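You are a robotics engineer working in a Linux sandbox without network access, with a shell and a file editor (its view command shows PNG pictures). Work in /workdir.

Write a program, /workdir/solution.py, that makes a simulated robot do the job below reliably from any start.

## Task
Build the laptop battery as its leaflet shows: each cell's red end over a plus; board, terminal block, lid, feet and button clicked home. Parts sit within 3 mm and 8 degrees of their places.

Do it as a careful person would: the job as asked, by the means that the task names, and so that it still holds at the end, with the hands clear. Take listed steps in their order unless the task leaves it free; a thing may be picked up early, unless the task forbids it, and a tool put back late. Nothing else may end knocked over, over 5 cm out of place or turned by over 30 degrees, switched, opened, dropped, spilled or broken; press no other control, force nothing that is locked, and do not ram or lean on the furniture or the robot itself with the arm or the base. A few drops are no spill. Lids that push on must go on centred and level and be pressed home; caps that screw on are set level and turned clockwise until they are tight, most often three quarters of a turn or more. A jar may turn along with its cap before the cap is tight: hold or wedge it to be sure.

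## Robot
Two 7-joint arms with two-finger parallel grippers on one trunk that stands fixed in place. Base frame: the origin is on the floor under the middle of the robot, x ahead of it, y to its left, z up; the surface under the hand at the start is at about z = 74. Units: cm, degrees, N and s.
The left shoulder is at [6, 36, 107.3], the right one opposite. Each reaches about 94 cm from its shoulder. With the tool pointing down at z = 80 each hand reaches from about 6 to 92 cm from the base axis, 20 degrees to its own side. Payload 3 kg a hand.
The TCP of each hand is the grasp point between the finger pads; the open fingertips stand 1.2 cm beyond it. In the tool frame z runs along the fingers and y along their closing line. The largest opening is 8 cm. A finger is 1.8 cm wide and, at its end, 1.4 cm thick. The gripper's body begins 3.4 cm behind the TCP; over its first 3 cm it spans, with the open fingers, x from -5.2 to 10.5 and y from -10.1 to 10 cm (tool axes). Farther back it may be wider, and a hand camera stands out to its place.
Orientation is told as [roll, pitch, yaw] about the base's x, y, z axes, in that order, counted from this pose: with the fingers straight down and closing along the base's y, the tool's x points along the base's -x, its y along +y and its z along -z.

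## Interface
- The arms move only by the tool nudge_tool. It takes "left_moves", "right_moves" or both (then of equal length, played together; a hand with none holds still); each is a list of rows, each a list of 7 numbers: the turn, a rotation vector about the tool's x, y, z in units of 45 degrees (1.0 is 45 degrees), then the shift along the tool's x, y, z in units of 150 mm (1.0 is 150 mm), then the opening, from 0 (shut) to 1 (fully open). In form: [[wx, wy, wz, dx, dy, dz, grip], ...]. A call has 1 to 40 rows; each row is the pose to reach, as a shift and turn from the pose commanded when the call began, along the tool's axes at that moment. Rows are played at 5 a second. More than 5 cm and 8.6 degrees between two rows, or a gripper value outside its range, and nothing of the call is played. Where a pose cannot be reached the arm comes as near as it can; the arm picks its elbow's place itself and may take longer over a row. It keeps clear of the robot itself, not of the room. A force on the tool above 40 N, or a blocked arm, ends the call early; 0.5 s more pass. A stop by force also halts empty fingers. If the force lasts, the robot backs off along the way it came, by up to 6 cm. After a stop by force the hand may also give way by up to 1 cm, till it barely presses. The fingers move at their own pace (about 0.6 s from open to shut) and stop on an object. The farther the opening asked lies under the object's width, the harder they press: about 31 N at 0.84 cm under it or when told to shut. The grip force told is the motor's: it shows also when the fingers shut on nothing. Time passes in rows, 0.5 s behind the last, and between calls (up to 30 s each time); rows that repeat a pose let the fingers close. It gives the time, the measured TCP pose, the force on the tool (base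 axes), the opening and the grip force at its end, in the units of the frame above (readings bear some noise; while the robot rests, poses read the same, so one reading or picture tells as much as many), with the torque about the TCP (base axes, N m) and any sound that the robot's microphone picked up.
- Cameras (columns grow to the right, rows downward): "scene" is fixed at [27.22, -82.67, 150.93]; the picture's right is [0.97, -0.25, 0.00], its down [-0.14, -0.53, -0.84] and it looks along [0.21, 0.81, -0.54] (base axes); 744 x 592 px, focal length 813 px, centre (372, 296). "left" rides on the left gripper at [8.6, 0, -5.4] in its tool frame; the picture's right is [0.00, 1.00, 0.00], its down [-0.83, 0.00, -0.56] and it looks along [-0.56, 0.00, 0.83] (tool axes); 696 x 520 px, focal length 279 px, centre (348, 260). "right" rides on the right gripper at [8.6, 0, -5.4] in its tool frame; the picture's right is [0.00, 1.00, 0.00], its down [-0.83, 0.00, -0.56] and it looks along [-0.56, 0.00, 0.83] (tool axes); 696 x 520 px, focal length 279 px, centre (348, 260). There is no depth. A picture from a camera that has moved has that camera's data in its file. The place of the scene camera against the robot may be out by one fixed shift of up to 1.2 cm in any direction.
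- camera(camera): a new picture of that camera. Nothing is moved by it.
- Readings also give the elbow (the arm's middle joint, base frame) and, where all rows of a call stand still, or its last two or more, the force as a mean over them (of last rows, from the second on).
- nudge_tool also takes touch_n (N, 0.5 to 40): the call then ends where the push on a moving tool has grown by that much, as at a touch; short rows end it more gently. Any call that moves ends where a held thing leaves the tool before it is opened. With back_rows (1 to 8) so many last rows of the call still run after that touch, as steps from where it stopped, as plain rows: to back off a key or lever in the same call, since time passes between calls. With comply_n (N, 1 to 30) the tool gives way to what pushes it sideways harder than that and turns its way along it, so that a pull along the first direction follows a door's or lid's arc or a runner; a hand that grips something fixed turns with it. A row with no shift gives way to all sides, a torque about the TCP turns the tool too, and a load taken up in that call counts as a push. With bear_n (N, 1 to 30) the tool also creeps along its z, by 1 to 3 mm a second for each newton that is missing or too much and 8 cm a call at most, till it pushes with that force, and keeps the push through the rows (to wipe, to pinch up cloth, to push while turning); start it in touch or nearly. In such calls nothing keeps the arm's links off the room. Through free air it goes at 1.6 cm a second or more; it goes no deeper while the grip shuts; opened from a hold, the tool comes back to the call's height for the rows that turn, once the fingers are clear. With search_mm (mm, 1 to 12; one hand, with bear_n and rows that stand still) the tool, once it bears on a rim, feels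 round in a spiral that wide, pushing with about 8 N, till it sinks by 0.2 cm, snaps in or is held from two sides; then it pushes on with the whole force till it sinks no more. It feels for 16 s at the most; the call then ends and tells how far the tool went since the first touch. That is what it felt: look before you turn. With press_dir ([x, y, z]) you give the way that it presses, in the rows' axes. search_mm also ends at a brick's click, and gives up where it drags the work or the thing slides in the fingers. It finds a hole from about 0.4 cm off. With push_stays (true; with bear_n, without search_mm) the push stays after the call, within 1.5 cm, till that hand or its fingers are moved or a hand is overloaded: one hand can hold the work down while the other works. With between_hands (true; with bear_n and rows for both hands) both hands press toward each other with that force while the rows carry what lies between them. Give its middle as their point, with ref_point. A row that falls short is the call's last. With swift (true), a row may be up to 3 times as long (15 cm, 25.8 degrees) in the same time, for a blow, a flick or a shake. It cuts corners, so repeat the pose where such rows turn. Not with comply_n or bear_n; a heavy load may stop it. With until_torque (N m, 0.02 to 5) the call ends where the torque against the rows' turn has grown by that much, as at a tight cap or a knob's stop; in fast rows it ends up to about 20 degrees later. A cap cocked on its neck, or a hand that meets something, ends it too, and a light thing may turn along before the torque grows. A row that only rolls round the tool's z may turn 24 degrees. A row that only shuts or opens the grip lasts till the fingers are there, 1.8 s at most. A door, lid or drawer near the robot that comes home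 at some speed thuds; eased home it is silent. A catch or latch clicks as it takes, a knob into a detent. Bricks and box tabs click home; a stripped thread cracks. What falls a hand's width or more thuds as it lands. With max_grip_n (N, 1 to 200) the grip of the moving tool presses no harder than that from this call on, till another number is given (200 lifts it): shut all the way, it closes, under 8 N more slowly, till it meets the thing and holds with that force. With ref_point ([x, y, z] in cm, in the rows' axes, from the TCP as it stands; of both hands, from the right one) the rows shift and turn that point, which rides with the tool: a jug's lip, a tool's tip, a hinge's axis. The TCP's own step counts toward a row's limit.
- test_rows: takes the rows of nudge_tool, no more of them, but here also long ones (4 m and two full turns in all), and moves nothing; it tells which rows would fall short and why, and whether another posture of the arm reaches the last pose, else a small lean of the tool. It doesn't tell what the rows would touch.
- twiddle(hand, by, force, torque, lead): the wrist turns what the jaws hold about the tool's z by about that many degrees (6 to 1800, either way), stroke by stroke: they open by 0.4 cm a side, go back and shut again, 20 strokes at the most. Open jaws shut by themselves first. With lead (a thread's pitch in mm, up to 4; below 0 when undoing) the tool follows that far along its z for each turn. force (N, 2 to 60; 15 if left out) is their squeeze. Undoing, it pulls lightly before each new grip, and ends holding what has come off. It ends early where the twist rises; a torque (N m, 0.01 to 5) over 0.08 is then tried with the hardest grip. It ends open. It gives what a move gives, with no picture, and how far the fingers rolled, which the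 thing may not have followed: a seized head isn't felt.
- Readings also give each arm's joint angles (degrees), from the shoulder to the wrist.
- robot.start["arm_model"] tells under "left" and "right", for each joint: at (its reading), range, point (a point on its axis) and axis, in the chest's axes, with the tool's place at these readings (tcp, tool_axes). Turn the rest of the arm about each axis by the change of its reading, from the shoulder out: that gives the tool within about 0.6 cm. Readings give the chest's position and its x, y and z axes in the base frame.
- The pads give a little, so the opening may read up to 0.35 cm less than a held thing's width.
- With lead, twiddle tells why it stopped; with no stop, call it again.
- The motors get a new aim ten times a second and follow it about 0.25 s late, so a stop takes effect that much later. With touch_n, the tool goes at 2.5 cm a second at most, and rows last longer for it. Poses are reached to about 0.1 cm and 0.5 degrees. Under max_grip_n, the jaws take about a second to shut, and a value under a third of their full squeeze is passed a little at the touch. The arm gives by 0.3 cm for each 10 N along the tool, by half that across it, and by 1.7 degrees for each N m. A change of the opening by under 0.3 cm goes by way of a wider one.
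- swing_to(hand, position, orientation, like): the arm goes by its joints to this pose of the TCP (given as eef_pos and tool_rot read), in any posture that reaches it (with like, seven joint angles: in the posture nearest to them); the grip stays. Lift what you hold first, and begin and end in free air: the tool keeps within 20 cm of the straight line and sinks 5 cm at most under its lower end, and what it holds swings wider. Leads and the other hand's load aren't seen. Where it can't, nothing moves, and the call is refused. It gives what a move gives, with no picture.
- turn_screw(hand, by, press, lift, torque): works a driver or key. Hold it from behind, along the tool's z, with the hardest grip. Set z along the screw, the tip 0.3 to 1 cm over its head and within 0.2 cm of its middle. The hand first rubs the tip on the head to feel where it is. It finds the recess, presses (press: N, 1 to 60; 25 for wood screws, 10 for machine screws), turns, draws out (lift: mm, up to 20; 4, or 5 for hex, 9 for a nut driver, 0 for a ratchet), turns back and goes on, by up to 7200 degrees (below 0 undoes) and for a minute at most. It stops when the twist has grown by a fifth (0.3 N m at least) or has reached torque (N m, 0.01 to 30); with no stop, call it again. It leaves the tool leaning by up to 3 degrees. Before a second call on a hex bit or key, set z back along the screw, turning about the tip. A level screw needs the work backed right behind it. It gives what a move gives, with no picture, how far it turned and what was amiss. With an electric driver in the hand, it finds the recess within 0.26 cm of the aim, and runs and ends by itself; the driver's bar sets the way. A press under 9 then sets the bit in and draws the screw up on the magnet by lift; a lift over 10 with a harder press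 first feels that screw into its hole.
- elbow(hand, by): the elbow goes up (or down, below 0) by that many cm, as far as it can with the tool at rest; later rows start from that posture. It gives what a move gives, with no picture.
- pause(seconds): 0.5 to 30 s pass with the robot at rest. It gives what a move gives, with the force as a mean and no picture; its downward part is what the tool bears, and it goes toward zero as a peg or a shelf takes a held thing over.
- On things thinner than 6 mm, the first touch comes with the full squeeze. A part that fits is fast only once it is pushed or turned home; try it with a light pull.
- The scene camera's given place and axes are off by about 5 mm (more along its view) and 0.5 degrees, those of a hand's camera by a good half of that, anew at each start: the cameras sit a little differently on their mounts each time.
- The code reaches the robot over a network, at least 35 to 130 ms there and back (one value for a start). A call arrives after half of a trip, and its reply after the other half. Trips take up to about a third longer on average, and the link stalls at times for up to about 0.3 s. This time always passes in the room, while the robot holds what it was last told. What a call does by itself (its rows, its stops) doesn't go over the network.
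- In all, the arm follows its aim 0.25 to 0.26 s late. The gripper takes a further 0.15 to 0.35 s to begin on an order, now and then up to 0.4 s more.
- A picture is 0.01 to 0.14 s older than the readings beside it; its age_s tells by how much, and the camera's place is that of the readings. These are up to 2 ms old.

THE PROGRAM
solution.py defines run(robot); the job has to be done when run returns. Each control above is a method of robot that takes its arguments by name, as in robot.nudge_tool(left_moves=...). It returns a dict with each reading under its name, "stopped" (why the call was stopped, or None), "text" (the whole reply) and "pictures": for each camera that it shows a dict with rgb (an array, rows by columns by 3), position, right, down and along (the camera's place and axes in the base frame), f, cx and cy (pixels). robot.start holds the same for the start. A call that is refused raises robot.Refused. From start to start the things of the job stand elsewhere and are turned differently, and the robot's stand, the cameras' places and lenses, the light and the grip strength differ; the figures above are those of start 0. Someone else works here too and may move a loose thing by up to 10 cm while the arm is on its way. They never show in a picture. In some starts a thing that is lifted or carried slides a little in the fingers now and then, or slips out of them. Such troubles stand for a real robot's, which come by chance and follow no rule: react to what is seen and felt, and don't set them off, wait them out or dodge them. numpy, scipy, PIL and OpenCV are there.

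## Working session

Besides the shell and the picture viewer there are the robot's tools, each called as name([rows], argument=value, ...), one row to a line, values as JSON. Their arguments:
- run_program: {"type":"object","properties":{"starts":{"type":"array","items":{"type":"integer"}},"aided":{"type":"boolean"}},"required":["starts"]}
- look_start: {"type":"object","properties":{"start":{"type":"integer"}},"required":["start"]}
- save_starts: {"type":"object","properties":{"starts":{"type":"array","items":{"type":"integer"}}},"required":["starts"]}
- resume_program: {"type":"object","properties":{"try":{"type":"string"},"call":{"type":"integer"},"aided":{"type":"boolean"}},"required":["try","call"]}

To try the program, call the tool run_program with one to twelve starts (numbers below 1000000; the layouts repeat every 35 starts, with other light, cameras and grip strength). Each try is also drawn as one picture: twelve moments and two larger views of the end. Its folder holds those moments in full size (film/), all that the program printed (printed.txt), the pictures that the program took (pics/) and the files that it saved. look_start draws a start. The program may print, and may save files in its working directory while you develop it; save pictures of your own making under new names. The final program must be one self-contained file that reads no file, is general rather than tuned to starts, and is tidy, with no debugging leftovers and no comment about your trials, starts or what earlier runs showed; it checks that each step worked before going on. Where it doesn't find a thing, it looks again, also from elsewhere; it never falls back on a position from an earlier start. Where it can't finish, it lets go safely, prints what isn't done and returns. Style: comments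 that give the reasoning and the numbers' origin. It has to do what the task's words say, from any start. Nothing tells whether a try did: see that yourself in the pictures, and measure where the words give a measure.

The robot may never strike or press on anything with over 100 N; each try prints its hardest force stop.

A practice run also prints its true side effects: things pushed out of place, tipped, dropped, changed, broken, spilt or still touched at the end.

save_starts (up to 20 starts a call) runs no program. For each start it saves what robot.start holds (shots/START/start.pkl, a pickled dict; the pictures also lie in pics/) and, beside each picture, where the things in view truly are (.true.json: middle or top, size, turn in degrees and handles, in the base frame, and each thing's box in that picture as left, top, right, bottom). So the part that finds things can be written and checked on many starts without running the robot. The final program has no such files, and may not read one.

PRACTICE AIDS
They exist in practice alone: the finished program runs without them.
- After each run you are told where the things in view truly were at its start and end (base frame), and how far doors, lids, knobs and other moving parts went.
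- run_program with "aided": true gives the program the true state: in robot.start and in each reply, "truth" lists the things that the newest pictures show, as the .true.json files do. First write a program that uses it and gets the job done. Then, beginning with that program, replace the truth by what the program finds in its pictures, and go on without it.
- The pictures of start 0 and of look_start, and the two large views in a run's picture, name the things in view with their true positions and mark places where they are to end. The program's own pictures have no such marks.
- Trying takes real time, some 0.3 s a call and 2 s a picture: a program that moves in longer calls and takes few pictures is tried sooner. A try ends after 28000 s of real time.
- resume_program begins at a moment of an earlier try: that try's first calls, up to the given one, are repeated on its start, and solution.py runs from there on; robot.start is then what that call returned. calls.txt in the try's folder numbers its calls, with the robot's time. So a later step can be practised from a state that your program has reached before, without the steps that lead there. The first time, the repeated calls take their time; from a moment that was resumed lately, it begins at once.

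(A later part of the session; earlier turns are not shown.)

```bash
cd /workdir && cat dev/src/40_views.py dev/src/50_tray.py dev/src/60_fitting.py
```

```text
# ---------------------------------------------------------------------------
# Pictures
# ---------------------------------------------------------------------------

OPPONENT = np.array([[0.25, 1, 0], [0.5, -1, -1], [0.25, 0, 1]], np.float32)


def sample(image, pixels):
    """Bilinear values of the image at an array of (column, row) places; 0 outside it."""
    flat = pixels.reshape(-1, 2).astype(np.float32)
    width = 1024  # cv2.remap takes maps of fewer than 32767 rows and columns
    padded = np.pad(flat, ((0, width - len(flat) % width), (0, 0))).reshape(-1, width, 2)
    values = cv2.remap(image, padded, None, cv2.INTER_LINEAR)
    depth = image.shape[2:]
    return values.reshape(-1, *depth)[:len(flat)].reshape(*pixels.shape[:-1], *depth)


def blur(image, sigma):
    return cv2.GaussianBlur(image, (0, 0), sigma)


def slopes(image):
    """Change per pixel along the columns and along the rows."""
    return (cv2.Sobel(image, cv2.CV_32F, 1, 0, scale=1 / 8),
            cv2.Sobel(image, cv2.CV_32F, 0, 1, scale=1 / 8))


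def ramp(value, low, high):
    return np.clip((value - low) / (high - low), 0.0, 1.0)


def peaks(score, radius, least, count):
    """(row, column) of the highest local maxima."""
    score = score.astype(np.float32)
    around = cv2.dilate(score, np.ones((2 * radius + 1,) * 2, np.uint8))
    found = np.argwhere((score >= around) & (score > least))
    return [tuple(at) for at in found[np.argsort(-score[tuple(found.T)])][:count]]


def plane_grid(frame, x, y, pitch):
    """Points of the frame's xy plane: x grows along the columns, y along the rows."""
    xs, ys = np.meshgrid(np.arange(x[0], x[1] + 1e-6, pitch), np.arange(y[0], y[1] + 1e-6, pitch))
    return carry(frame, np.dstack([xs, ys, np.zeros_like(xs)]))


def camera_pose(picture):
    pose = shift(*picture["position"])
    axes = np.c_[picture["right"], picture["down"], picture["along"]]
    pose[:3, :3] = Rotation.from_matrix(axes).as_matrix()
    return pose


def tones_of(rgb):
    """Log brightness, log(red / green), log(blue / green): a shadow changes only the first."""
    return np.log(rgb + 8) @ OPPONENT


def behind(eye, points, solids):
    """Which of the points one of these boxes hides from the eye."""
    middles, halves = (np.array(column) for column in zip(*solids))
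    into = inv(middles)[:, :3]
    start = into @ np.append(eye, 1)
    rays = into[..., :3] @ (points - eye).T + 1e-9
    near, far = (-halves - start)[..., None] / rays, (halves - start)[..., None] / rays
    enters, leaves = np.minimum(near, far).max(1), np.maximum(near, far).min(1)
    return ((enters < leaves) & (enters < 1) & (leaves > 0)).any(0)


@dataclass
class Camera:
    mount: np.ndarray      # its pose in the tool's frame
    table_tone: float = 0.0


class View:
    """A picture of the hand camera, with the tool's pose and opening when it was taken."""

    def __init__(self, picture, tool, opening, camera):
        self.fine_rgb = blur(np.array(picture["rgb"], np.uint16) * 256, 0.6)
        self.focal = picture["f"]
        self.centre = np.array([picture["cx"], picture["cy"]]) - 0.5
        self.tool, self.camera = tool, camera
        self.fingers = finger_boxes(tool, opening)

    @property
    def eye(self):
        return place_of(self.tool @ self.camera.mount)

    def project(self, points):
        local = carry(inv(self.tool @ self.camera.mount), points)
        return local[..., :2] / np.maximum(local[..., 2:], 0.01) * self.focal + self.centre

    def locate(self, points, pixels):
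        """The pose of a flat thing whose points show at these pixels."""
        _, rotation, place = cv2.solvePnP(points, (pixels - self.centre) / self.focal, np.eye(3), None)
        return self.tool @ self.camera.mount @ shift(*place[:, 0]) @ turn(*np.degrees(rotation[:, 0]))

    @cached_property
    def framed(self):
        mask = np.zeros(self.fine_rgb.shape[:2], np.uint8)
        mask[6:-44, 6:-6] = 1  # the gripper's body can fill the last rows
        return mask

    @cached_property
    def unhidden(self):
        """1 where the hand's own fingers are not in the way."""
        mask = self.framed.copy()
        for solid in self.fingers:
            outline = cv2.convexHull(self.project(corners(solid)).round().astype(np.int32))
            cv2.fillConvexPoly(mask, outline, 0)
        return cv2.erode(mask, np.ones((7, 7), np.uint8))

    def shows(self, points):
        return sample(self.unhidden, self.project(points)) > 0

    def worth(self, points):
        """How much it tells about these points of a level plane: most where it looks straight down."""
        rays = np.float32(self.eye - points)
        distance = np.sqrt(np.einsum("...i,...i", rays, rays))
        return self.shows(points) * (rays[..., 2] / distance) ** 10 / distance

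    def sees(self, points, screens=()):
        """Like shows, but exact also between the fingers, and with other boxes in the way."""
        return (sample(self.framed, self.project(points)) > 0) & ~behind(
            self.eye, points, [*self.fingers, *screens])

    def rgb_at(self, points):
        return sample(self.fine_rgb, self.project(points)) / np.float32(256)

    def tones_at(self, points):
        return tones_of(self.rgb_at(points)) - self.camera.table_tone


# ---------------------------------------------------------------------------
# Finding the tray by its six red pluses, which also calibrate the camera
# ---------------------------------------------------------------------------

TABLE_ABOUT = 74.0     # given with the task; the calibration refines it


def spot_tray(view):
    """The tray's rough frame, if six red marks in this picture form its pattern."""
    pitch = 0.15
    x, y, _ = view.eye
    grid = plane_grid(shift(x, y, TABLE_ABOUT + PLUSES[0, 2]), (-25, 40), (-40, 40), pitch)
    redness = view.tones_at(grid)[..., 1]
    seen = cv2.erode(view.shows(grid).astype(np.uint8), np.ones((9, 9), np.uint8))
    marks = (blur(redness, 0.25 / pitch) - blur(redness, 0.8 / pitch)) * seen
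    best, best_score = None, 0.04
    for at in peaks(marks, 6, best_score, 80):
        # The kit faces the robot, with the tray's terminal end to the right.
        for yaw in np.arange(-150.0, -30.0, 1.0):
            frame = shift(*grid[at]) @ turn(z=yaw) @ shift(*-PLUSES[2])
            score = sample(marks, (carry(frame, PLUSES) - grid[0, 0])[:, :2] / pitch).min()
            if score > best_score:
                best, best_score = frame, score
    return best


def plus_pixel(view, tray, plus):
    """The pixel at the middle of this plus, or None where it is not in plain view."""
    ray = carry(inv(tray), view.eye) - plus
    if abs(ray[1]) > 0.36 * ray[2]:  # from farther aside, the tray's wall hides an arm of it
        return None
    middle, pitch = plus, 0.04
    for _ in range(3):
        grid = plane_grid(shift(*middle), (-1, 1), (-1, 1), pitch)
        if not view.shows(carry(tray, grid)).all():
            return None
        rgb = view.rgb_at(carry(tray, grid))
        redness = (rgb[..., 0] - rgb[..., 1]) / (rgb[..., 0] + rgb[..., 1] + 10)
        ground, top = np.percentile(redness, (40, 95))
        if top - ground < 0.1:
            return None
        weight = ramp((redness - ground) / (top - ground), 0.3, 0.7)
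        middle = (grid * weight[..., None]).sum((0, 1)) / weight.sum()
    whole = 0.55 < weight.sum() * pitch ** 2 < 1.0  # a plus covers 0.75 square cm
    return view.project(carry(tray, middle)) if whole else None


def plus_sightings(views, tray):
    found = [(view, plus, plus_pixel(view, tray, plus)) for view in views for plus in PLUSES]
    return [sighting for sighting in found if sighting[2] is not None]


def calibrate(views, tray, keep_height=False):
    """Set the camera's true mount from views at several yaws and pitches; return the tray's frame."""
    camera = views[0].camera
    given = camera.mount

    def unpack(values):
        return nudged(tray, np.r_[values[:3], 0, 0, values[3]]), nudged(given, values[4:])

    def misses(values):
        frame, camera.mount = unpack(values)
        errors = [view.project(carry(frame, plus)) - pixel for view, plus, pixel in sightings]
        near_given = 0.3 * values[4:]  # the task has the mount right within 0.3 cm and 0.3 degrees
        return np.r_[np.ravel(errors), near_given, 100 * keep_height * values[2]]

    values = np.zeros(10)
    for _ in range(3):
        sightings = plus_sightings(views, unpack(values)[0])
        if len(sightings) < 2 * len(views):
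            raise Setback("too few pluses are in view")
        values = least_squares(misses, values, loss="soft_l1", f_scale=0.3).x
        errors = misses(values)
    if np.median(abs(errors)) > 0.6:
        raise Setback("the views of the pluses disagree")
    return unpack(values)[0]


def table_tone(views, tray):
    """The commonest tone around the tray, by mean shift from its yellower half."""
    points = plane_grid(tray, (-30, 30), (-20, 15), 0.5).reshape(-1, 3)
    tones = np.concatenate([tones_of(view.rgb_at(points))[view.shows(points)] for view in views])
    tone = np.median(tones[tones[:, 2] < np.median(tones[:, 2])], axis=0)
    for _ in range(5):
        tone = tones[norm((tones - tone)[:, 1:], axis=1) < 0.04].mean(0)
    return tone


# ---------------------------------------------------------------------------
# Fitting a thing's edges to one or more views
# ---------------------------------------------------------------------------

FAINT = 0.02           # change per pixel that half counts as an edge: five times the grain
TAP = 0.5              # pixels between the samples across an edge
DOTS_PER_CLUE = 5.0    # neighbouring dots err alike, so this many count as one measurement


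@dataclass(eq=False)
class Part:
    kind: Kind
    pose: np.ndarray
    support: float = 0.0   # share of its edges that the views show
    tint: float = 0.0      # how well its colour agrees

    @property
    def place(self):
        return place_of(self.pose)

    @property
    def solid(self):
        return self.pose, self.kind.half

    @property
    def kernel(self):
        """A box that no other thing can share; the lid is hollow, so there it lies at the top."""
        return self.pose @ shift(z=LID_TOP * (self.kind is LID)), np.maximum(0.5 * self.kind.half - 0.1, 0)

    @property
    def score(self):
        return self.support * ramp(self.tint, 0.05, 0.45)


def outline_in(view, kind, pose, screens):
    """The dots that this view sees: place, direction along and across the edge, weight, whether
    on the silhouette (there `across` points outward). All in the thing's own frame."""
    points, along, faces, line = kind.dots
    rays = unit(carry(inv(pose), view.eye) - points)
    facing = np.einsum("nfi,ni->nf", faces, rays) > 0
    rim = facing[:, 0] != facing[:, 1]
    shown = rim | (line & facing.all(1))
    shown[shown] = view.sees(carry(pose, points[shown]), screens)
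    across = np.cross(along, rays)
    across *= np.where((across * faces.sum(1)).sum(1) < 0, -1, 1)[:, None]
    return points[shown], along[shown], unit(across[shown]), norm(across[shown], axis=1), rim[shown]


def edge_evidence(view, kind, pose, screens, taps):
    """For each dot: how edge-like the picture is at these pixel offsets across it, how those
    offsets change with the pose, its middle tap's offset, its weight, and if it runs lengthwise."""
    points, along, across, weight, rim = outline_in(view, kind, pose, screens)
    moved = view.project(carry(pose, points + 0.01 * across)) - view.project(carry(pose, points))
    pixel = 0.01 / norm(moved, axis=1, keepdims=True)
    # Staggering the taps lets their rounding average out over the dots.
    stagger = (np.arange(len(points)) * 0.618 % 1 - 0.5) * TAP
    line = points[:, None] + (stagger[:, None] + taps)[..., None] * (across * pixel)[:, None]
    one, other = (view.rgb_at(carry(pose, line + side * (along * pixel)[:, None])) for side in (-1, 1))
    rgb = (one + other) / 2
    level = rgb.mean(-1) + 8
    step = norm(np.gradient(rgb, TAP, axis=1) @ OPPONENT, axis=-1)
    askew = norm((one - other) / 2 @ OPPONENT, axis=-1)
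    evidence = np.maximum(step ** 2 - 3 * askew ** 2, 0) / (step ** 2 + (FAINT * level) ** 2)
    evidence *= (step > np.roll(step, 1, 1)) & (step >= np.roll(step, -1, 1))
    # On the silhouette, the thing's tint has to lie on the inner side.
    like = kind.likeness(tones_of(rgb) - view.camera.table_tone)
    inner, outer = np.roll(like, 3, 1), np.roll(like, -4, 1)
    evidence[rim] *= (0.3 + 0.7 * ramp(inner - 0.5 * outer, 0.0, 0.4))[rim]
    evidence[:, :4] = evidence[:, -4:] = 0
    slope = np.c_[across, np.radians(np.cross(points, across))] / pixel
    return evidence, slope, stagger, weight, abs(along[:, np.argmax(kind.size)]) > 0.7


def balanced(shown, weight, lengthwise):
    """The share of the edges shown; a thing slid along itself must not score by its long ones."""
    overall = shown @ weight / weight.sum()
    return np.sqrt(np.prod([(shown[group] @ weight[group] + 2 * overall) / (weight[group].sum() + 2)
                            for group in (lengthwise, ~lengthwise)]))


def fit(kind, guess, views, slack, screens=(), reaches=(12, 8, 5)):
    """The part near this pose whose edges agree best with the views.

    `slack` is how far off the guess may be: a matrix that turns six standard normal numbers into
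    a change of pose. Many such changes slide towards the nearest edges, and the best one wins;
    each round looks for edges within its reach, in pixels.
    """
    random = np.random.default_rng(0)
    best, support = np.zeros(6), 0.0
    for reach in reaches:
        pose = nudged(guess, slack @ best)
        taps = np.arange(-reach, reach + TAP / 2, TAP)
        found = [edge_evidence(view, kind, pose, screens, taps) for view in views]
        evidence, slope, stagger, weight, lengthwise = (np.concatenate(column) for column in zip(*found))
        if weight.sum() < 12:
            return Part(kind, pose)
        slope = slope @ slack
        tries = best + random.normal(size=(2 + (reach - 5) * 12, 6)) * (reach - 5) / (reaches[0] - 4)
        tries[0] = best

        def at(table):
            index = np.rint(((tries - best) @ slope.T - stagger + reach) / TAP).astype(int)
            return table[np.arange(len(table)), np.clip(index, 0, len(taps) - 1)]

        for width in (reach / 6, 0.8):
            near = np.exp(-0.5 * ((taps[:, None] - taps) / width) ** 2)
            mass = evidence @ near + 1e-6
            pull = (evidence * taps) @ near / mass + (stagger + slope @ best)[:, None]
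            for _ in range(5):
                trust = at(mass / (mass + 0.2)) * weight / (DOTS_PER_CLUE * (width / 2) ** 2)
                normal = (trust[:, None] * slope.T) @ slope + np.eye(6)
                tries = np.linalg.solve(normal, ((trust * at(pull)) @ slope)[..., None])[..., 0]
        shown = np.minimum(at(mass), 1)
        winner = np.argmax(shown @ weight / DOTS_PER_CLUE - (tries ** 2).sum(1) / 2)
        best, support = tries[winner], balanced(shown[winner], weight, lengthwise)
    pose = nudged(guess, slack @ best)
    return Part(kind, pose, support, np.mean(kind.likeness(tones_on(views, pose, kind.core, screens))))


def tones_on(views, pose, points, screens=()):
    """The tones in which the views see these points of a thing (the table's, if none does)."""
    points = carry(pose, points)
    tones = np.concatenate([view.tones_at(points)[view.sees(points, screens)] for view in views])
    return tones if len(tones) else np.zeros((1, 3))


def lying_slack(kind, pose, aside, up, lean, yaw):
    """Slack for a thing at rest, given along and about the level and upright axes."""
    slack = np.kron(np.eye(2), pose[:3, :3].T) * [aside, aside, up, lean, lean, yaw]
    if kind.axis is not None:
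        slack[3 + kind.axis] = 0
    return slack


def held_slack(part, slide, pivot):
    """Slack for a part, posed in the tool's frame, that slides along the pads and pivots where they touch it."""
    nearest = carry(part.pose, np.clip(carry(inv(part.pose), PAD), -part.kind.half, part.kind.half))
    apart = norm((nearest - PAD)[:, ::2], axis=1)
    touch = shift(*PAD[apart < apart.min() + 0.08].mean(0))
    changes = np.diag([slide, 0.02, slide, 0.3, pivot, 0.3])
    return np.column_stack([difference(part.pose, nudged(touch, change) @ inv(touch) @ part.pose)
                            for change in changes])
```

```bash
cd /workdir && cat dev/src/65_search.py dev/src/70_bench.py dev/harness.py
```

```text
# ---------------------------------------------------------------------------
# Searching the table
# ---------------------------------------------------------------------------

LABEL_LEVELS = (-0.45, -0.75)  # log brightness halfway between label and lid, in light and in shade


class Chart:
    """A level plane as several views show it together; each point mostly from right above."""

    def __init__(self, views, frame, x, y, pitch):
        self.origin, self.pitch = frame @ shift(x[0], y[0]), pitch
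        grid = plane_grid(frame, x, y, pitch)
        self.xs = x[0] + pitch * np.arange(grid.shape[1])
        self.ys = y[0] + pitch * np.arange(grid.shape[0])
        total = np.zeros((*grid.shape[:2], 6), np.float32)
        rough = np.array([view.worth(grid[::10, ::10]) for view in views])
        for view, matters in zip(views, rough > 0.15 * rough.max(0)):
            if not matters.any():
                continue
            patch = tuple(slice(max(10 * at.min() - 10, 0), 10 * at.max() + 11) for at in matters.nonzero())
            tones = view.tones_at(grid[patch]).astype(np.float32)
            dx, dy = slopes(tones - 0.7 * blur(tones, 3))  # which takes out soft shadows
            xx, yy, xy = (np.einsum("ijk,ijk->ij", a, b) for a, b in ((dx, dx), (dy, dy), (dx, dy)))
            power = xx + yy + 0.5 * blur(xx + yy, 3) + (FAINT / 2) ** 2
            # Twice an edge's angle, so that dark to light counts the same as light to dark.
            layers = np.dstack([tones, (xx - yy) / power, 2 * xy / power, np.ones_like(power)])
            total[patch] += layers * view.worth(grid[patch])[..., None]
        weight = total[..., 5:] + 1e-12
        self.tones, self.seen = total[..., :3] / weight, weight[..., 0] > 1e-5
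        self.grain = blur(total[..., 3:5] / weight, 0.8)

    def places(self, pixels):
        return carry(self.origin, np.c_[np.asarray(pixels) * self.pitch, np.zeros(len(pixels))])


def top_outline(kind, posture):
    """The outline seen from above, as four sides: its height, points and outward normals."""
    x, y, z = abs(posture[:3, :3]) @ kind.half
    if kind.axis is not None and abs(posture[2, kind.axis]) > 0.5:
        return 2 * z, circle(x).reshape(4, 8, 2), circle(1.0).reshape(4, 8, 2)
    share = np.linspace(0.1, 0.9, 8)[:, None]
    sides = sides_of(rectangle((-x, x), (-y, y)), 0)
    points = np.array([a + (b - a) * share for a, b, _ in sides])
    normals = np.array([[out] * len(share) for _, _, out in sides])
    return 2 * z if kind.axis is None else z, points[..., :2], normals[..., :2]


def outline_matches(chart, kind, posture, allowed, count):
    """(score, place, yaw) where the chart shows this outline with the kind's tint in it."""
    _, outline, normals = top_outline(kind, posture)
    like = (kind.likeness(chart.tones) * chart.seen).astype(np.float32)
    # A plate may stand on the white cell rest, so it has to stand out by brightness instead.
    standing_out = 3 * chart.tones[..., 0] if kind is PLATE else like
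    busy = blur(norm(chart.grain, axis=-1), 6) > (0.12 if max(kind.size) < 10 else 0.0)
    spots = np.argwhere((busy & (blur(like, 1.5) > 0.12))[::2, ::2])[:, ::-1] * 2
    spots = spots[allowed(chart.places(spots))]
    best, best_yaw = np.zeros((2, *like.shape), np.float32)

    def around(image, points, yaw):
        offsets = np.rint(points @ turn(z=yaw)[:2, :2].T / chart.pitch).astype(int)
        strides = (1, like.shape[1])
        index = (spots @ strides)[:, None, None] + offsets @ strides
        return image.reshape(like.size, *image.shape[2:]).take(index, axis=0, mode="clip")

    # One step of the yaw moves the outline's ends by 2.5 pixels.
    for yaw in np.arange(0.0, 180.0, min(15.0, np.degrees(2.5 * chart.pitch / max(kind.half)))):
        doubled = 2 * (np.arctan2(normals[..., 1], normals[..., 0]) + np.radians(yaw))
        wanted = np.float32(np.dstack([np.cos(doubled), np.sin(doubled)]))
        sides = np.einsum("nsij,sij->ns", around(chart.grain, outline, yaw), wanted) / 8
        inner, outer = 0.7 * outline[:, 1::5], (outline + 3.5 * chart.pitch * normals)[:, 1::5]
        contrast = around(standing_out, inner, yaw) - around(standing_out, outer, yaw)
        sides += 0.4 * np.clip(contrast, -0.7, 0.7).mean(2)
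        tinted = ramp(around(like, inner, yaw).mean((1, 2)), 0.05, 0.5)
        score = (sides.mean(1) + sides.min(1)) / 2 * tinted
        better = score > best[spots[:, 1], spots[:, 0]]
        at = spots[better, 1], spots[better, 0]
        best[at], best_yaw[at] = score[better], yaw
    return [(best[at], chart.places([at[::-1]])[0], best_yaw[at]) for at in peaks(best, 4, 0.08, count)]


def lids_by_label(view):
    """Rough poses of the lid, however it leans: its label is a bright quadrangle on a dark ground."""
    label = np.c_[LABEL, np.full(4, LID_TOP)]
    brightness = (tones_of(view.fine_rgb / np.float32(256)) - view.camera.table_tone)[..., 0]
    for level in LABEL_LEVELS:
        for contour in cv2.findContours(np.uint8(brightness > level), cv2.RETR_LIST, cv2.CHAIN_APPROX_SIMPLE)[0]:
            outline = cv2.approxPolyDP(cv2.convexHull(contour, clockwise=True), 6, True)[:, 0]
            if len(outline) != 4 or cv2.contourArea(contour) < max(1200, 0.9 * cv2.contourArea(outline)):
                continue
            for pixels in (np.roll(outline, first, 0) for first in range(4)):
                pose = view.locate(label, pixels)
                miss = abs(view.project(carry(pose, label)) - pixels).max()
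                if miss < 2 and pose[2, 2] > 0.2 and -2 < pose[2, 3] - TABLE_ABOUT < 8:
                    yield pose


def nearest_views(views, place, count=5):
    showing = [view for view in views if view.shows(place[None])[0]]
    return sorted(showing, key=lambda view: norm((view.eye - place) * [1, 1, 0.5]))[:count]


def right_way_round(kind, pose, views, screens=()):
    """Of the poses with this same outline, the one whose marks lie where the views see them."""
    def tone(twin, points):
        return np.mean(tones_on(views, pose @ twin, np.array(points), screens), axis=0)

    if kind is CELL:
        return pose @ max(HALF_TURNS, key=lambda twin: tone(twin, [(2.5, 0, 0.8), (2.9, 0, 0.8)])[1])
    if kind is BOARD:  # its gold fingers are at the lower edge
        fingers = [(0, y, -0.65) for y in np.linspace(-1.8, 1.8, 30)]
        return pose @ max(FLIPS, key=lambda flip: tone(flip, fingers) @ (1, 1, -1) + (pose @ flip)[2, 2])
    if kind is LID:  # the white label reaches farther towards the window
        label_end = [(x, y, LID_TOP) for x in (4.0, 4.7, 5.4) for y in (-1.5, 0, 1.5)]
        return pose @ max(HALF_TURNS, key=lambda twin: min(tone(twin, label_end)[0], LABEL_LEVELS[1]))
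    return pose


def mark_evidence(kind, pose, views, screens):
    """Above 0 if the face that should bear the mark looks marked, below 0 if it looks plain."""
    face = pose @ shift(z=kind.marked_face * kind.half[2])
    points = plane_grid(face, *np.outer(kind.half[:2], (-0.55, 0.55)), 0.04)

    def facing(view):
        return (kind.marked_face * unit(view.eye - place_of(face)) @ pose[:3, 2] > 0.25
                and view.sees(points.reshape(-1, 3), screens).all())

    def roughness(view):
        lengthwise = view.tones_at(points).mean(int(kind.half[1] > kind.half[0]))
        return norm(np.std(lengthwise[3:] - lengthwise[:-3], axis=0))

    dbg('MARK', kind.name, pose[:3, 2], *(100 * float(roughness(view)) for view in filter(facing, views)))
    return np.log(max(map(roughness, filter(facing, views)), default=kind.mark) / kind.mark)


class Sweep:
    """Some views of one area of the table, which is given by its spans in the frame."""

    def __init__(self, views, frame, x, y):
        self.views, self.frame, self.spans = views, frame, (x, y)
        self.charts = {}

    def covers(self, place):
        return all(low < at < high for at, (low, high) in zip(carry(inv(self.frame), place), self.spans))

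    def chart(self, height, pitch):
        key = round(height * 2) / 2, pitch
        if key not in self.charts:
            self.charts[key] = Chart(self.views, self.frame @ shift(z=key[0]), *self.spans, pitch)
        return self.charts[key]

    def guesses(self, kind, posture, floor, allowed, count):
        """(score, rough pose) where such a thing may rest on a floor this high above the table."""
        pitch = 0.25 if max(kind.size) > 10 else 0.1
        chart = self.chart(floor + top_outline(kind, posture)[0], pitch)
        height = self.frame[2, 3] + floor + kind.extent(posture)
        return [(score, shift(*place[:2], height) @ turn(z=yaw_of(self.frame) + yaw) @ posture)
                for score, place, yaw in outline_matches(chart, kind, posture, allowed, count)]


# ---------------------------------------------------------------------------
# The bench: what stands where
# ---------------------------------------------------------------------------

SURE = 0.42            # true things score this and more, look-alikes less
LIKELY = 0.3           # enough for a thing seen just where it is expected
SUSPECT = 0.2          # enough to go and look from close by
CLUTTER = 0.23         # where there are many edges, as in the tray, look-alikes score this much more


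def first_line(places, strength, start):
    """Middle of the first long straight line beyond start, counted from the jig outward."""
    beyond = (places / start > 1) & (strength > 0.25)
    if not beyond.any():
        raise Setback("an edge of the table is not in view")
    close = beyond & (abs(places) < abs(places[beyond]).min() + 2.5)
    return np.average(places[close], weights=strength[close])


def table_edges(chart):
    """The table's left (at the wall), right and near edge; the jig is screwed on square to them."""
    across = np.percentile(chart.grain[abs(chart.ys) < 20, :, 0], 30, axis=0)
    along = np.percentile(-chart.grain[:, abs(chart.xs) < 24, 0], 30, axis=1)
    # The kit's own long edges all lie nearer to the jig than these starts.
    return (first_line(chart.xs, across, -33), first_line(chart.xs, across, 22),
            first_line(chart.ys, along, -18))


def find_leaflet(chart, frame, views):
    """The leaflet, by its foot line: white behind it, and table before it and beside its ends."""
    whiteness = blur(np.clip(chart.tones[..., 2], 0, 0.08), 1.5)
    inside = np.c_[np.linspace(-1, 1, 15) * (LEAFLET.half[0] - 1), np.full(15, 0.7)]
    outside = np.r_[inside[1:-1] * [1, -1], inside[[0, -1]] * [1.1, 1]]
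    feet = plane_grid(inv(chart.origin) @ frame, (-25, 25), (8, 30), 0.4)[..., :2].reshape(-1, 1, 2)

    def contrast(yaw):
        white, table = (sample(whiteness, (feet + points @ turn(z=yaw)[:2, :2].T) / chart.pitch)
                        for points in (inside, outside))
        return (white - table).mean(1)

    yaw = max(range(-25, 26), key=lambda yaw: contrast(yaw).max())
    foot = chart.origin @ shift(*feet[contrast(yaw).argmax(), 0], 0.5) @ turn(z=yaw)
    guess = foot @ LEAFLET.postures[0] @ shift(y=LEAFLET.half[1])
    leaflet = fit(LEAFLET, guess, views, lying_slack(LEAFLET, guess, 0.6, 0.1, 0.7, 1.0))
    if leaflet.support < SURE:
        raise Setback("the leaflet is not in view")
    return leaflet


def within(places, solids, margin=0.0):
    """Which places lie, seen from above, inside one of these level boxes."""
    inside = np.zeros(len(places), bool)
    for middle, half in solids:
        level = np.c_[places[:, :2], np.full(len(places), middle[2, 3])]
        inside |= (abs(carry(inv(middle), level)) < half + margin).all(1)
    return inside


class Bench:
    def __init__(self, views, tray):
        self.frame = tray
        self.hosts = {TRAY: tray}  # what parts are built into; the lid joins it later
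        chart = Chart(views, tray, (-55, 45), (-35, 34), 0.25)
        self.left, self.right, self.near = table_edges(chart)
        leaflet = find_leaflet(chart, tray, views).pose
        x, y, z = LEAFLET.half
        foot = shift(*carry(leaflet, (0, -y, 0))) @ turn(z=yaw_of(leaflet))
        self.under_leaflet = box(foot, (-x, x), (0, 30), (-1, 1))
        self.tall = [box(tray, (self.left - 20, self.left), (-90, 90), (-50, 120)),
                     box(leaflet, (-x, x), (-y, y), (-12, z))]
        self.table = box(tray, (self.left, 90), (self.near, 90), (-4, 0))
        self.jig = box(tray, (-15.6, 15.6), (-4.6, 4.6), (0, 0.8))
        self.shell = [box(tray, x, y, (0, top)) for x, y, top in TRAY_BUILD]
        # Another kit lies on the next table; a cell can roll onto the low rims of its first things.
        self.next_rims = box(tray, (self.right + 7, self.right + 12), (self.near, 32), (0, 0.45))
        next_kit = box(tray, (self.right + 12, 90), (self.near, 90), (0, 2))
        self.fixtures = [self.jig, self.next_rims, next_kit, *self.shell]
        self.trivets = []          # low things that parts may stand on
        self.slots = []            # poses in which the stand holds a board
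        self.slot_walls = []
        self.loose, self.built = [], {}
        self.covered = False       # whether the lid may hide what is in the tray

    def seat_pose(self, seat):
        return self.hosts[seat.host] @ shift(*seat.place)

    def empty_seats(self, kind):
        return [seat for seat in SEATS if seat.kind is kind and seat.host in self.hosts and seat not in self.built]

    def uncovered(self, seat):
        return not self.covered or LID in (seat.host, seat.kind)

    def seat_under(self, part):
        """(seat, the part's pose in it) if the part already stands in an empty seat of its own."""
        for seat, twin in itertools.product(self.empty_seats(part.kind), part.kind.twins):
            pose = self.seat_pose(seat) @ twin
            miss = difference(pose, part.pose)
            askew = norm(miss[3:])
            if part.kind.axis is not None:
                askew = angle_between(pose[:3, part.kind.axis], part.pose[:3, part.kind.axis])
            if norm(miss[:2]) < 0.3 and abs(miss[2]) < seat.entry and askew < 10:
                return seat, pose
        return None

    def things(self, but=()):
        """Boxes of all that stands on the table."""
        parts = [*self.loose, *self.built.values()]
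        return self.fixtures + self.slot_walls + [part.solid for part in parts if part not in but]

    def top(self):
        """The height of the tallest of them."""
        return max(middle[2, 3] + abs(middle[2, :3]) @ half for middle, half in self.things())

    def has_room(self, part, others=()):
        """Whether a part can be there at all: the jig's orange corners look much like the button."""
        taken = [other.solid for other in (*self.loose, *self.built.values(), *others)]
        return bool(self.seat_under(part)) or gaps([part.kernel], [self.table, *self.fixtures, *taken]).min() > -0.05

    def screens(self, but=None):
        """What can hide a part in the tray or in the stand; the tray's depths are too dark to count."""
        depths = box(self.frame, (-13.6, 13.6), (-2.9, 2.9), (0, 1.45))
        return [depths, *self.shell, *self.slot_walls,
                *((part.pose, 0.9 * part.kind.half) for part in self.built.values() if part is not but)]

    def sweep(self, views, around=None, radius=0.0):
        x, y = (self.left, self.right + 15), (self.near - 1, 32)
        if around is not None:
            u, v, _ = carry(inv(self.frame), around)
            x, y = (u - radius, u + radius), (v - radius, v + radius)
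        return Sweep(views, self.frame, x, y)

    def from_edge(self, places):
        return carry(inv(self.frame), places)[..., 1] - self.near

    def on_jig(self, part):
        return within(part.place[None], [self.jig])[0]

    def in_clutter(self, part):
        return within(part.place[None], [self.jig, self.next_rims])[0]

    def credit(self, part):
        return part.score - CLUTTER * self.in_clutter(part)

    def on_table(self, places):
        u, v, _ = carry(inv(self.frame), places).T
        return ((self.left + 0.7 < u) & (u < self.right + 7) & (v > self.near)
                & ~within(places, [self.under_leaflet, self.jig]))

    def find_fixtures(self, sweep):
        """The cell rest with its pegs, and the stand with its five slots."""
        for kind, top in ((REST, 0.65), (STAND, 0.5)):
            found = [fit(kind, guess, nearest_views(sweep.views, place_of(guess)),
                         lying_slack(kind, guess, 0.3, 0, 0, 1))
                     for _, guess in sweep.guesses(kind, UPRIGHT, 0.0, self.on_table, 3)]
            best = max(found, key=lambda part: part.score, default=None)
            if best is None or best.score < LIKELY:
                continue
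            (x, y, z), base = kind.half, best.pose @ shift(z=-kind.half[2])
            self.trivets.append(box(base, (-x, x), (-y, y), (0, top)))
            if kind is STAND:
                middles = [base @ shift(along) for along in (-8, -4, 0, 4, 8)]
                self.slots = [middle @ shift(z=top + BOARD.half[2]) for middle in middles]
                self.slot_walls = [box(middle, (-0.5, 0.5), (-2.8, 2.8), (0, 1.2)) for middle in middles]
        self.fixtures += self.trivets

    def at_rest(self, kind, guess, views):
        """The part near this pose: level on the table, unless something props it up."""
        screens = self.screens()
        lean = 2.0 if kind is LID else 6.0
        level = levelled(guess)
        level[2, 3] = self.frame[2, 3] + kind.extent(level)
        flat = fit(kind, level, views, lying_slack(kind, level, 0.3, 0.02, 0.1, lean / 2), screens)
        room = gaps([flat.solid], self.things()).min()
        if room > 0.5:
            return flat
        propped = fit(kind, guess, views, lying_slack(kind, guess, 0.3, 0.3, lean, lean / 2), screens)
        return flat if room > -0.25 and flat.support > propped.support - 0.06 else propped

    def refit(self, kind, guess, views):
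        """The same, the right way round; a rough guess may mislead about that, so it is asked twice."""
        part = self.at_rest(kind, right_way_round(kind, guess, views, self.screens()), views)
        pose = right_way_round(kind, part.pose, views, self.screens())
        return part if np.allclose(pose, part.pose) else self.at_rest(kind, pose, views)

    def candidates(self, kind, sweep, count, fallen):
        """The best fit at each likely spot, the likeliest first; `fallen` also tries unusual rests."""
        floors = [(0.0, self.on_table), (0.5, lambda places: within(places, self.trivets, 2.0))]
        if fallen:
            floors += [(height, lambda places: within(places, [self.jig], 1.0))
                       for height in (0.8, 1.4, 2.0, 2.6, 3.2)]
            floors += [(0.3, lambda places: within(places, [self.next_rims], 1.0))]
        berths = [(1.0, slot) for slot in self.slots if kind is BOARD]
        berths += [(0.35, self.seat_pose(seat)) for seat in self.empty_seats(kind) if fallen]
        guesses = [(score, pose) for score, pose in berths if sweep.covers(place_of(pose))]
        if kind is LID and fallen:
            guesses += [(1.0, pose) for view in sweep.views for pose in lids_by_label(view)]
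        for posture in kind.postures if fallen or kind is PLATE else kind.postures[:1]:
            for floor, allowed in floors:
                guesses += sweep.guesses(kind, posture, floor, allowed, 4 + 3 * count)
        guesses = [pose for _, pose in sorted(guesses, key=lambda guess: -guess[0])]
        while guesses:
            spot = place_of(guesses[0])
            here = [norm((place_of(guess) - spot)[:2]) < 1.5 for guess in guesses]
            views = nearest_views(sweep.views, spot)
            if views:
                fits = [self.refit(kind, guess, views) for guess in itertools.compress(guesses, here)]
                yield max(fits, key=lambda part: part.score)
            guesses = [guess for guess, tried in zip(guesses, here) if not tried]

    def missing(self, kind):
        known = [*self.loose, *self.built.values()]
        return sum(seat.kind is kind for seat in SEATS) - sum(part.kind is kind for part in known)

    def suspects(self, kind, sweep, fallen):
        """Fits that may be the parts of this kind that are not accounted for, the best first."""
        count, sure, doubtful = self.missing(kind), [], []
        for part in itertools.islice(self.candidates(kind, sweep, count, fallen), 12 + 4 * count):
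            if part.score > SUSPECT and self.has_room(part, sure):
                (sure if part.score > SURE and not self.in_clutter(part) else doubtful).append(part)
            if len(sure) == count:
                break
        return sorted(sure + doubtful, key=self.credit, reverse=True)[:count + 3]

    def closer(self, part, views):
        """The part as close views show it; it may have toppled or lean, or the first fit may have erred."""
        def worth(one):
            return self.has_room(one) * (one.score + 0.04 * (one is same))

        kind = part.kind
        sweep = self.sweep(views, part.place, max(kind.half) + 2.5)
        same = self.refit(kind, part.pose, views)
        best = max([same, *itertools.islice(self.candidates(kind, sweep, 0, True), 3)], key=worth)
        if len(kind.postures) > 1:
            same, lengthwise = best, np.eye(3)[np.argmax(kind.size)]
            best = max([same, *(self.refit(kind, same.pose @ turn(*roll * lengthwise), views)
                                for roll in (-45, -22, 22, 45))], key=worth)
        if not self.has_room(best) or self.credit(best) < LIKELY - 0.1 * bool(self.seat_under(best)):
            return None
        if kind.marked_face:
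            as_is, flipped = (mark_evidence(kind, best.pose @ flip, views, self.screens()) for flip in FLIPS)
            best.pose = best.pose @ FLIPS[int(flipped > as_is + 0.1)]
        return best

    def still_there(self, part, views, lean=0.3, up=0.03):
        """The part as these views show it, or None if it is not where it was or not the same way round."""
        screens = self.screens(but=part)
        for aside in (0.15, 0.04):  # with more freedom, a fit can stray to a neighbour's edges
            seen = fit(part.kind, part.pose, views, lying_slack(part.kind, part.pose, aside, up, lean, 2.0), screens)
            same_way = np.allclose(right_way_round(part.kind, seen.pose, views, screens), seen.pose)
            dbg('THERE', part.kind.name, part in self.built.values(), len(views), lean, difference(part.pose, seen.pose), seen.support, seen.tint, same_way)
            if norm((seen.place - part.place)[:2]) < 0.3:
                return seen if same_way and seen.score > LIKELY else None
        return None

    def forget_moved(self, views):
        """Strike out the parts that these views ought to show and do not."""
        def gone(part):
            above = [view for view in nearest_views(views, part.place, 3)
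                     if angle_between(view.eye - part.place, UP) < 35]
            return bool(above) and self.still_there(part, above) is None

        self.loose = [part for part in self.loose if not gone(part)]
        self.built = {seat: part for seat, part in self.built.items() if not (self.uncovered(seat) and gone(part))}




# ======================= practice harness (not part of the final program) =======================
import json as _json, time as _time, traceback as _tb, builtins as _bi
np.set_printoptions(suppress=True, linewidth=200)
_LOG = open('log.txt', 'w'); _META = open('views.jsonl', 'w'); _T0=_time.time()
def dbg(*a): _bi.print(*[np.round(x,2) if isinstance(x,(np.ndarray,float)) else x for x in a], file=_LOG, flush=True)
def print(*a): _bi.print(*a); dbg('PRINT',*a)
def _near(r):
    ro, pi, ya = r['left_tool_rot']; T = shift(*r['left_eef_pos']) @ turn(z=ya) @ turn(y=pi) @ turn(x=ro) @ FINGERS_DOWN
    ts = [(norm(np.array(t['centre']) - place_of(T)), i, t) for i, t in enumerate(r.get('truth') or [])]
    if not ts or min(ts)[0] > 2.5: return ''
    t = min(ts)[2]
    return '| %s %s tilt %s' % (t['name'][-5:], np.round(carry(inv(T), t['centre']), 1), t['tilt'])
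class _Spy:
    def __init__(s, robot):
        s._r = robot; s.start = robot.start; s.Refused = robot.Refused; s.last = robot.start; s.n = 0; s.pics = 0; s.truth = robot.start.get('truth')
    def __getattr__(s, name):
        f = getattr(s._r, name)
        def call(**kw):
            r = f(**kw); s.n += 1
            if name == 'camera':
                s.truth = r.get('truth'); p = r['pictures'][kw['camera']]
                _META.write(_json.dumps(dict(n=s.n, cam=kw['camera'], pos=s.last['left_eef_pos'], rot=s.last['left_tool_rot'], w=s.last['left_width'], truth=s.truth)) + '\n'); _META.flush()
                dbg('  . %d pic %d' % (s.n, s.pics)); s.pics += 1
            elif name == 'test_rows': dbg('  . %d test' % s.n, r['text'][:150])
            else:
                s.last = r
                extra = {k: v for k, v in r.items() if not k.startswith(('left_', 'right_', 'chest', 'stop', 'left joints', 'right joints')) and k not in ('text', 'truth', 'pictures', 'time_s')}
                dbg('  . %d t%.0f' % (s.n, r['time_s']), {k: np.round(v).tolist() if k == 'like' else v for k, v in kw.items() if not k.endswith(('moves','_dir','tion'))} or '', r['left_eef_pos'], r['left_tool_rot'], 'F', r['left_contact_force'], 'w', r['left_width'], 'q', [round(q) for q in r['left_joint angles']], 'e', round(r['left_elbow'][1]), (r['stopped'] or '')[8:100], extra or '', _near(r))
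            return r
        return call
_explore = Scout.explore
def _ex(self):
    try: _explore(self)
    finally:
        if self.bench: np.savez('cal.npz', tray=self.bench.frame, mount=self.camera.mount, tone=self.camera.table_tone)
Scout.explore = _ex
_look = Scout.look
def _lk(self):
    v = _look(self)
    if SPY.truth and self.bench:
        for t in SPY.truth:
            c = np.array(t['centre'])
            if norm((c - place_of(v.tool))[:2]) < 2.6: dbg('     truth', t['name'], c, 'uvz', carry(inv(self.bench.frame), c), 'yaw', t['yaw'], 'tilt', t['tilt'], 'tool', carry(inv(v.tool), c), 'held', place_of(self.held.pose) if self.held else '')
    return v
Scout.look = _lk
_run = run
def run(robot):
    global SPY
    SPY = _Spy(robot)
    try: _run(SPY)
    except BaseException:
        dbg(_tb.format_exc()); raise
    finally: dbg('REAL', round(_time.time()-_T0), 'cpu', round(_time.process_time()))
```

```bash
cd /workdir && cat lg dev/ed.py; ls runs/025 | head -20; grep -n "leant" runs/025/*109*/log.txt | cut -c1-260 | head
```

```text
#!/bin/sh
# lg RUN START FROM TO : log lines between two call numbers
awk -v a=$3 -v b=$4 '/^  \. /{n=$2+0} n>=a && n<=b' runs/$1_start$2/log.txt | grep -v '^     truth' | grep -v ' pic [0-9]*$' | sed -E 's/ q \[[^]]*\] e -?[0-9]+//; s/in row [0-9]+ \(left hand\): //; s/the force on the tool changed by as much as was asked/TOUCH/; s/; the com[a-z ]*//; s/\{.touch_n.: ([0-9.]*)\}/T\1/; s/, / /g' | cut -c1-${5:-150}
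def sub(f,a,b):
    f='/workdir/dev/src/'+f if '/' not in f else f
    s=open(f).read(); assert s.count(a)==1,(f,a,s.count(a)); open(f,'w').write(s.replace(a,b))
def between(f,a,z,b):
    f='/workdir/dev/src/'+f if '/' not in f else f
    s=open(f).read(); assert s.count(a)==1,(f,a,s.count(a)); i=s.index(a); j=s.index(z,i) if z else len(s); open(f,'w').write(s[:i]+b+s[j:])ls: cannot access 'runs/025': No such file or directory
grep: runs/025/*109*/log.txt: No such file or directory
```

```bash
cd /workdir && grep -n "leant" runs/025_start109/log.txt | cut -c1-220 | head -5; grep -c leant runs/02[0-5]_*/log.txt | grep -v ":0"
```

```text
279:  . 205 t377 {'touch_n': 4.0} [47.02, 26.69, 77.54] [0.5, -24.8, -90.2] F [0.7, -1.1, -1.2] w 1.71 q [-40, 28, 46, 150, 30, 10, -119] e 44  {'the left forearm leant on something, up to 28 N': ''} |  cell [-1.3 -0.   
281:  . 206 t378  [46.76, 26.55, 77.47] [0.1, -25.0, -90.4] F [0.6, 1.5, 0.0] w 2.21 q [-40, 28, 46, 150, 30, 10, -119] e 44 in row 1 (left hand): the arm was blocked (forearm on something outside); the commanded pose {'
282:  . 207 t379  [46.77, 26.45, 77.55] [0.0, -25.0, -90.3] F [-0.6, 0.0, -0.1] w 2.21 q [-40, 28, 46, 150, 30, 10, -119] e 44 in row 2 (left hand): the arm was blocked; the commanded pose is now the measured one {'the l
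284:  . 208 t380  [46.76, 26.53, 77.71] [0.0, -25.1, -90.3] F [-0.3, -0.8, 1.0] w 2.21 q [-41, 28, 46, 150, 31, 10, -118] e 45 in row 2 (left hand): the arm was blocked; the commanded pose is now the measured one {'the l
286:  . 209 t382  [46.74, 26.59, 82.58] [0.0, -25.1, -90.3] F [0.6, 0.7, 1.1] w 2.21 q [-48, 17, 56, 152, 35, 19, -118] e 42  {'the left forearm leant on something, up to 7 N': '', 'hardest press of base, trunk or arm so
runs/020_start39/log.txt:1
runs/025_start109/log.txt:5
```

```bash
cd /workdir && awk '/^  \. /{n=$2+0} n>=190 && n<=210' runs/025_start109/log.txt | grep -v truth | sed -E 's/ F \[[^]]*\]//' | cut -c1-170
```

```text
  . 190 t346 {'touch_n': 8.0} [38.54, 48.22, 77.94] [0.0, -24.6, 85.2] w 3.15 q [-128, -30, 129, 166, 12, -6, 79] e 24   
  . 191 t350 {'touch_n': 4.0} [38.48, 48.26, 76.23] [0.0, -24.6, 85.2] w 3.15 q [-134, -33, 135, 165, 11, -9, 80] e 24   |  cell [-1.   0.   1.9] tilt 0
  . 192 t352 {'touch_n': 4.0} [38.54, 48.19, 75.65] [0.0, -24.6, 85.2] w 3.15 q [-135, -34, 136, 164, 11, -10, 81] e 24   |  cell [-1.3  0.1  1.4] tilt 0
  . 193 t354  [38.54, 48.19, 75.66] [0.0, -24.6, 85.2] w 1.71 q [-135, -34, 136, 164, 11, -10, 81] e 24   |  cell [-1.3 -0.   1.4] tilt 0
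  . 194 t355  [38.51, 48.17, 79.69] [0.0, -24.6, 85.2] w 1.71 q [-120, -28, 121, 167, 13, -3, 77] e 23   |  cell [-1.3 -0.   1.5] tilt 0
  . 195 t358  [40.93, 37.73, 83.13] [0.0, -24.6, 85.2] w 1.71 q [-83, -30, 103, 164, 20, 16, 86] e 18   |  cell [-1.3 -0.   1.4] tilt 0
  . 196 t362  [44.91, 19.65, 88.93] [-0.1, -6.3, -45.7] w 1.71 q [-17, -3, 41, 156, 13, 22, -33] e 32   |  cell [-1.3 -0.   1.4] tilt 18
  . 197 t364  [46.15, 13.58, 90.9] [0.1, 0.4, -90.0] w 1.71 q [-13, 1, 42, 145, -2, 34, -59] e 32   |  cell [-1.3 -0.1  1.4] tilt 25
  . 198 t367  [47.03, 26.73, 79.65] [-0.1, -24.9, -89.8] w 1.71 q [-43, 24, 49, 151, 32, 14, -118] e 43   |  cell [-1.3 -0.   1.5] tilt 0
  . 199 pic 45
HELD cell [-1.27 -0.01  1.41] [-0.05  0.01  0.02 -0.09 -0.31 -0.18] 0.63 wide [-0.07  0.01  0.03 -0.09 -0.34 -0.16] 0.64
  . 200 t368 {'touch_n': 8.0} [47.12, 26.66, 79.64] [-0.1, -24.8, -89.8] w 1.71 q [-42, 24, 49, 151, 32, 14, -118] e 43   |  cell [-1.3 -0.   1.4] tilt 0
  . 201 t369  [47.01, 26.71, 79.61] [-0.1, -24.9, -89.8] w 1.71 q [-43, 24, 49, 151, 32, 14, -118] e 44   |  cell [-1.3 -0.   1.4] tilt 0
  . 202 t370  [47.14, 26.67, 79.6] [-0.1, -25.4, -89.8] w 1.71 q [-43, 24, 49, 150, 32, 14, -118] e 44   |  cell [-1.3 -0.   1.4] tilt 1
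  . 203 t371  [47.05, 26.69, 79.69] [-0.1, -25.4, -89.8] w 1.71 q [-43, 24, 49, 151, 32, 14, -118] e 43   |  cell [-1.3 -0.1  1.4] tilt 1
  . 204 t375 {'touch_n': 4.0} [47.03, 26.68, 78.0] [0.2, -25.0, -90.0] w 1.71 q [-41, 27, 47, 150, 31, 11, -118] e 44   |  cell [-1.3 -0.   1.5] tilt 2
  . 205 t377 {'touch_n': 4.0} [47.02, 26.69, 77.54] [0.5, -24.8, -90.2] w 1.71 q [-40, 28, 46, 150, 30, 10, -119] e 44  {'the left forearm leant on something, up to 28 N'
LOWERED cell 0.05 0
  . 206 t378  [46.76, 26.55, 77.47] [0.1, -25.0, -90.4] w 2.21 q [-40, 28, 46, 150, 30, 10, -119] e 44 in row 1 (left hand): the arm was blocked (forearm on something out
  . 207 t379  [46.77, 26.45, 77.55] [0.0, -25.0, -90.3] w 2.21 q [-40, 28, 46, 150, 30, 10, -119] e 44 in row 2 (left hand): the arm was blocked; the commanded pose is no
PRINT Looking again, as the hand did not rise (stopped in row 2 (left hand): the arm was blocked; the commanded pose is now the measured one).
  . 208 t380  [46.76, 26.53, 77.71] [0.0, -25.1, -90.3] w 2.21 q [-41, 28, 46, 150, 31, 10, -118] e 45 in row 2 (left hand): the arm was blocked; the commanded pose is no
PRINT Looking again, as the hand did not rise (stopped in row 2 (left hand): the arm was blocked; the commanded pose is now the measured one).
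  . 209 t382  [46.74, 26.59, 82.58] [0.0, -25.1, -90.3] w 2.21 q [-48, 17, 56, 152, 35, 19, -118] e 42  {'the left forearm leant on something, up to 7 N': '', 'hardest pr
  . 210 t384  [52.75, 19.05, 87.76] [0.0, 12.0, -90.4] w 7.95 q [-3, 13, 25, 134, -26, 41, -48] e 33  {'hardest press of base, trunk or arm so far': '49 N'} 
```

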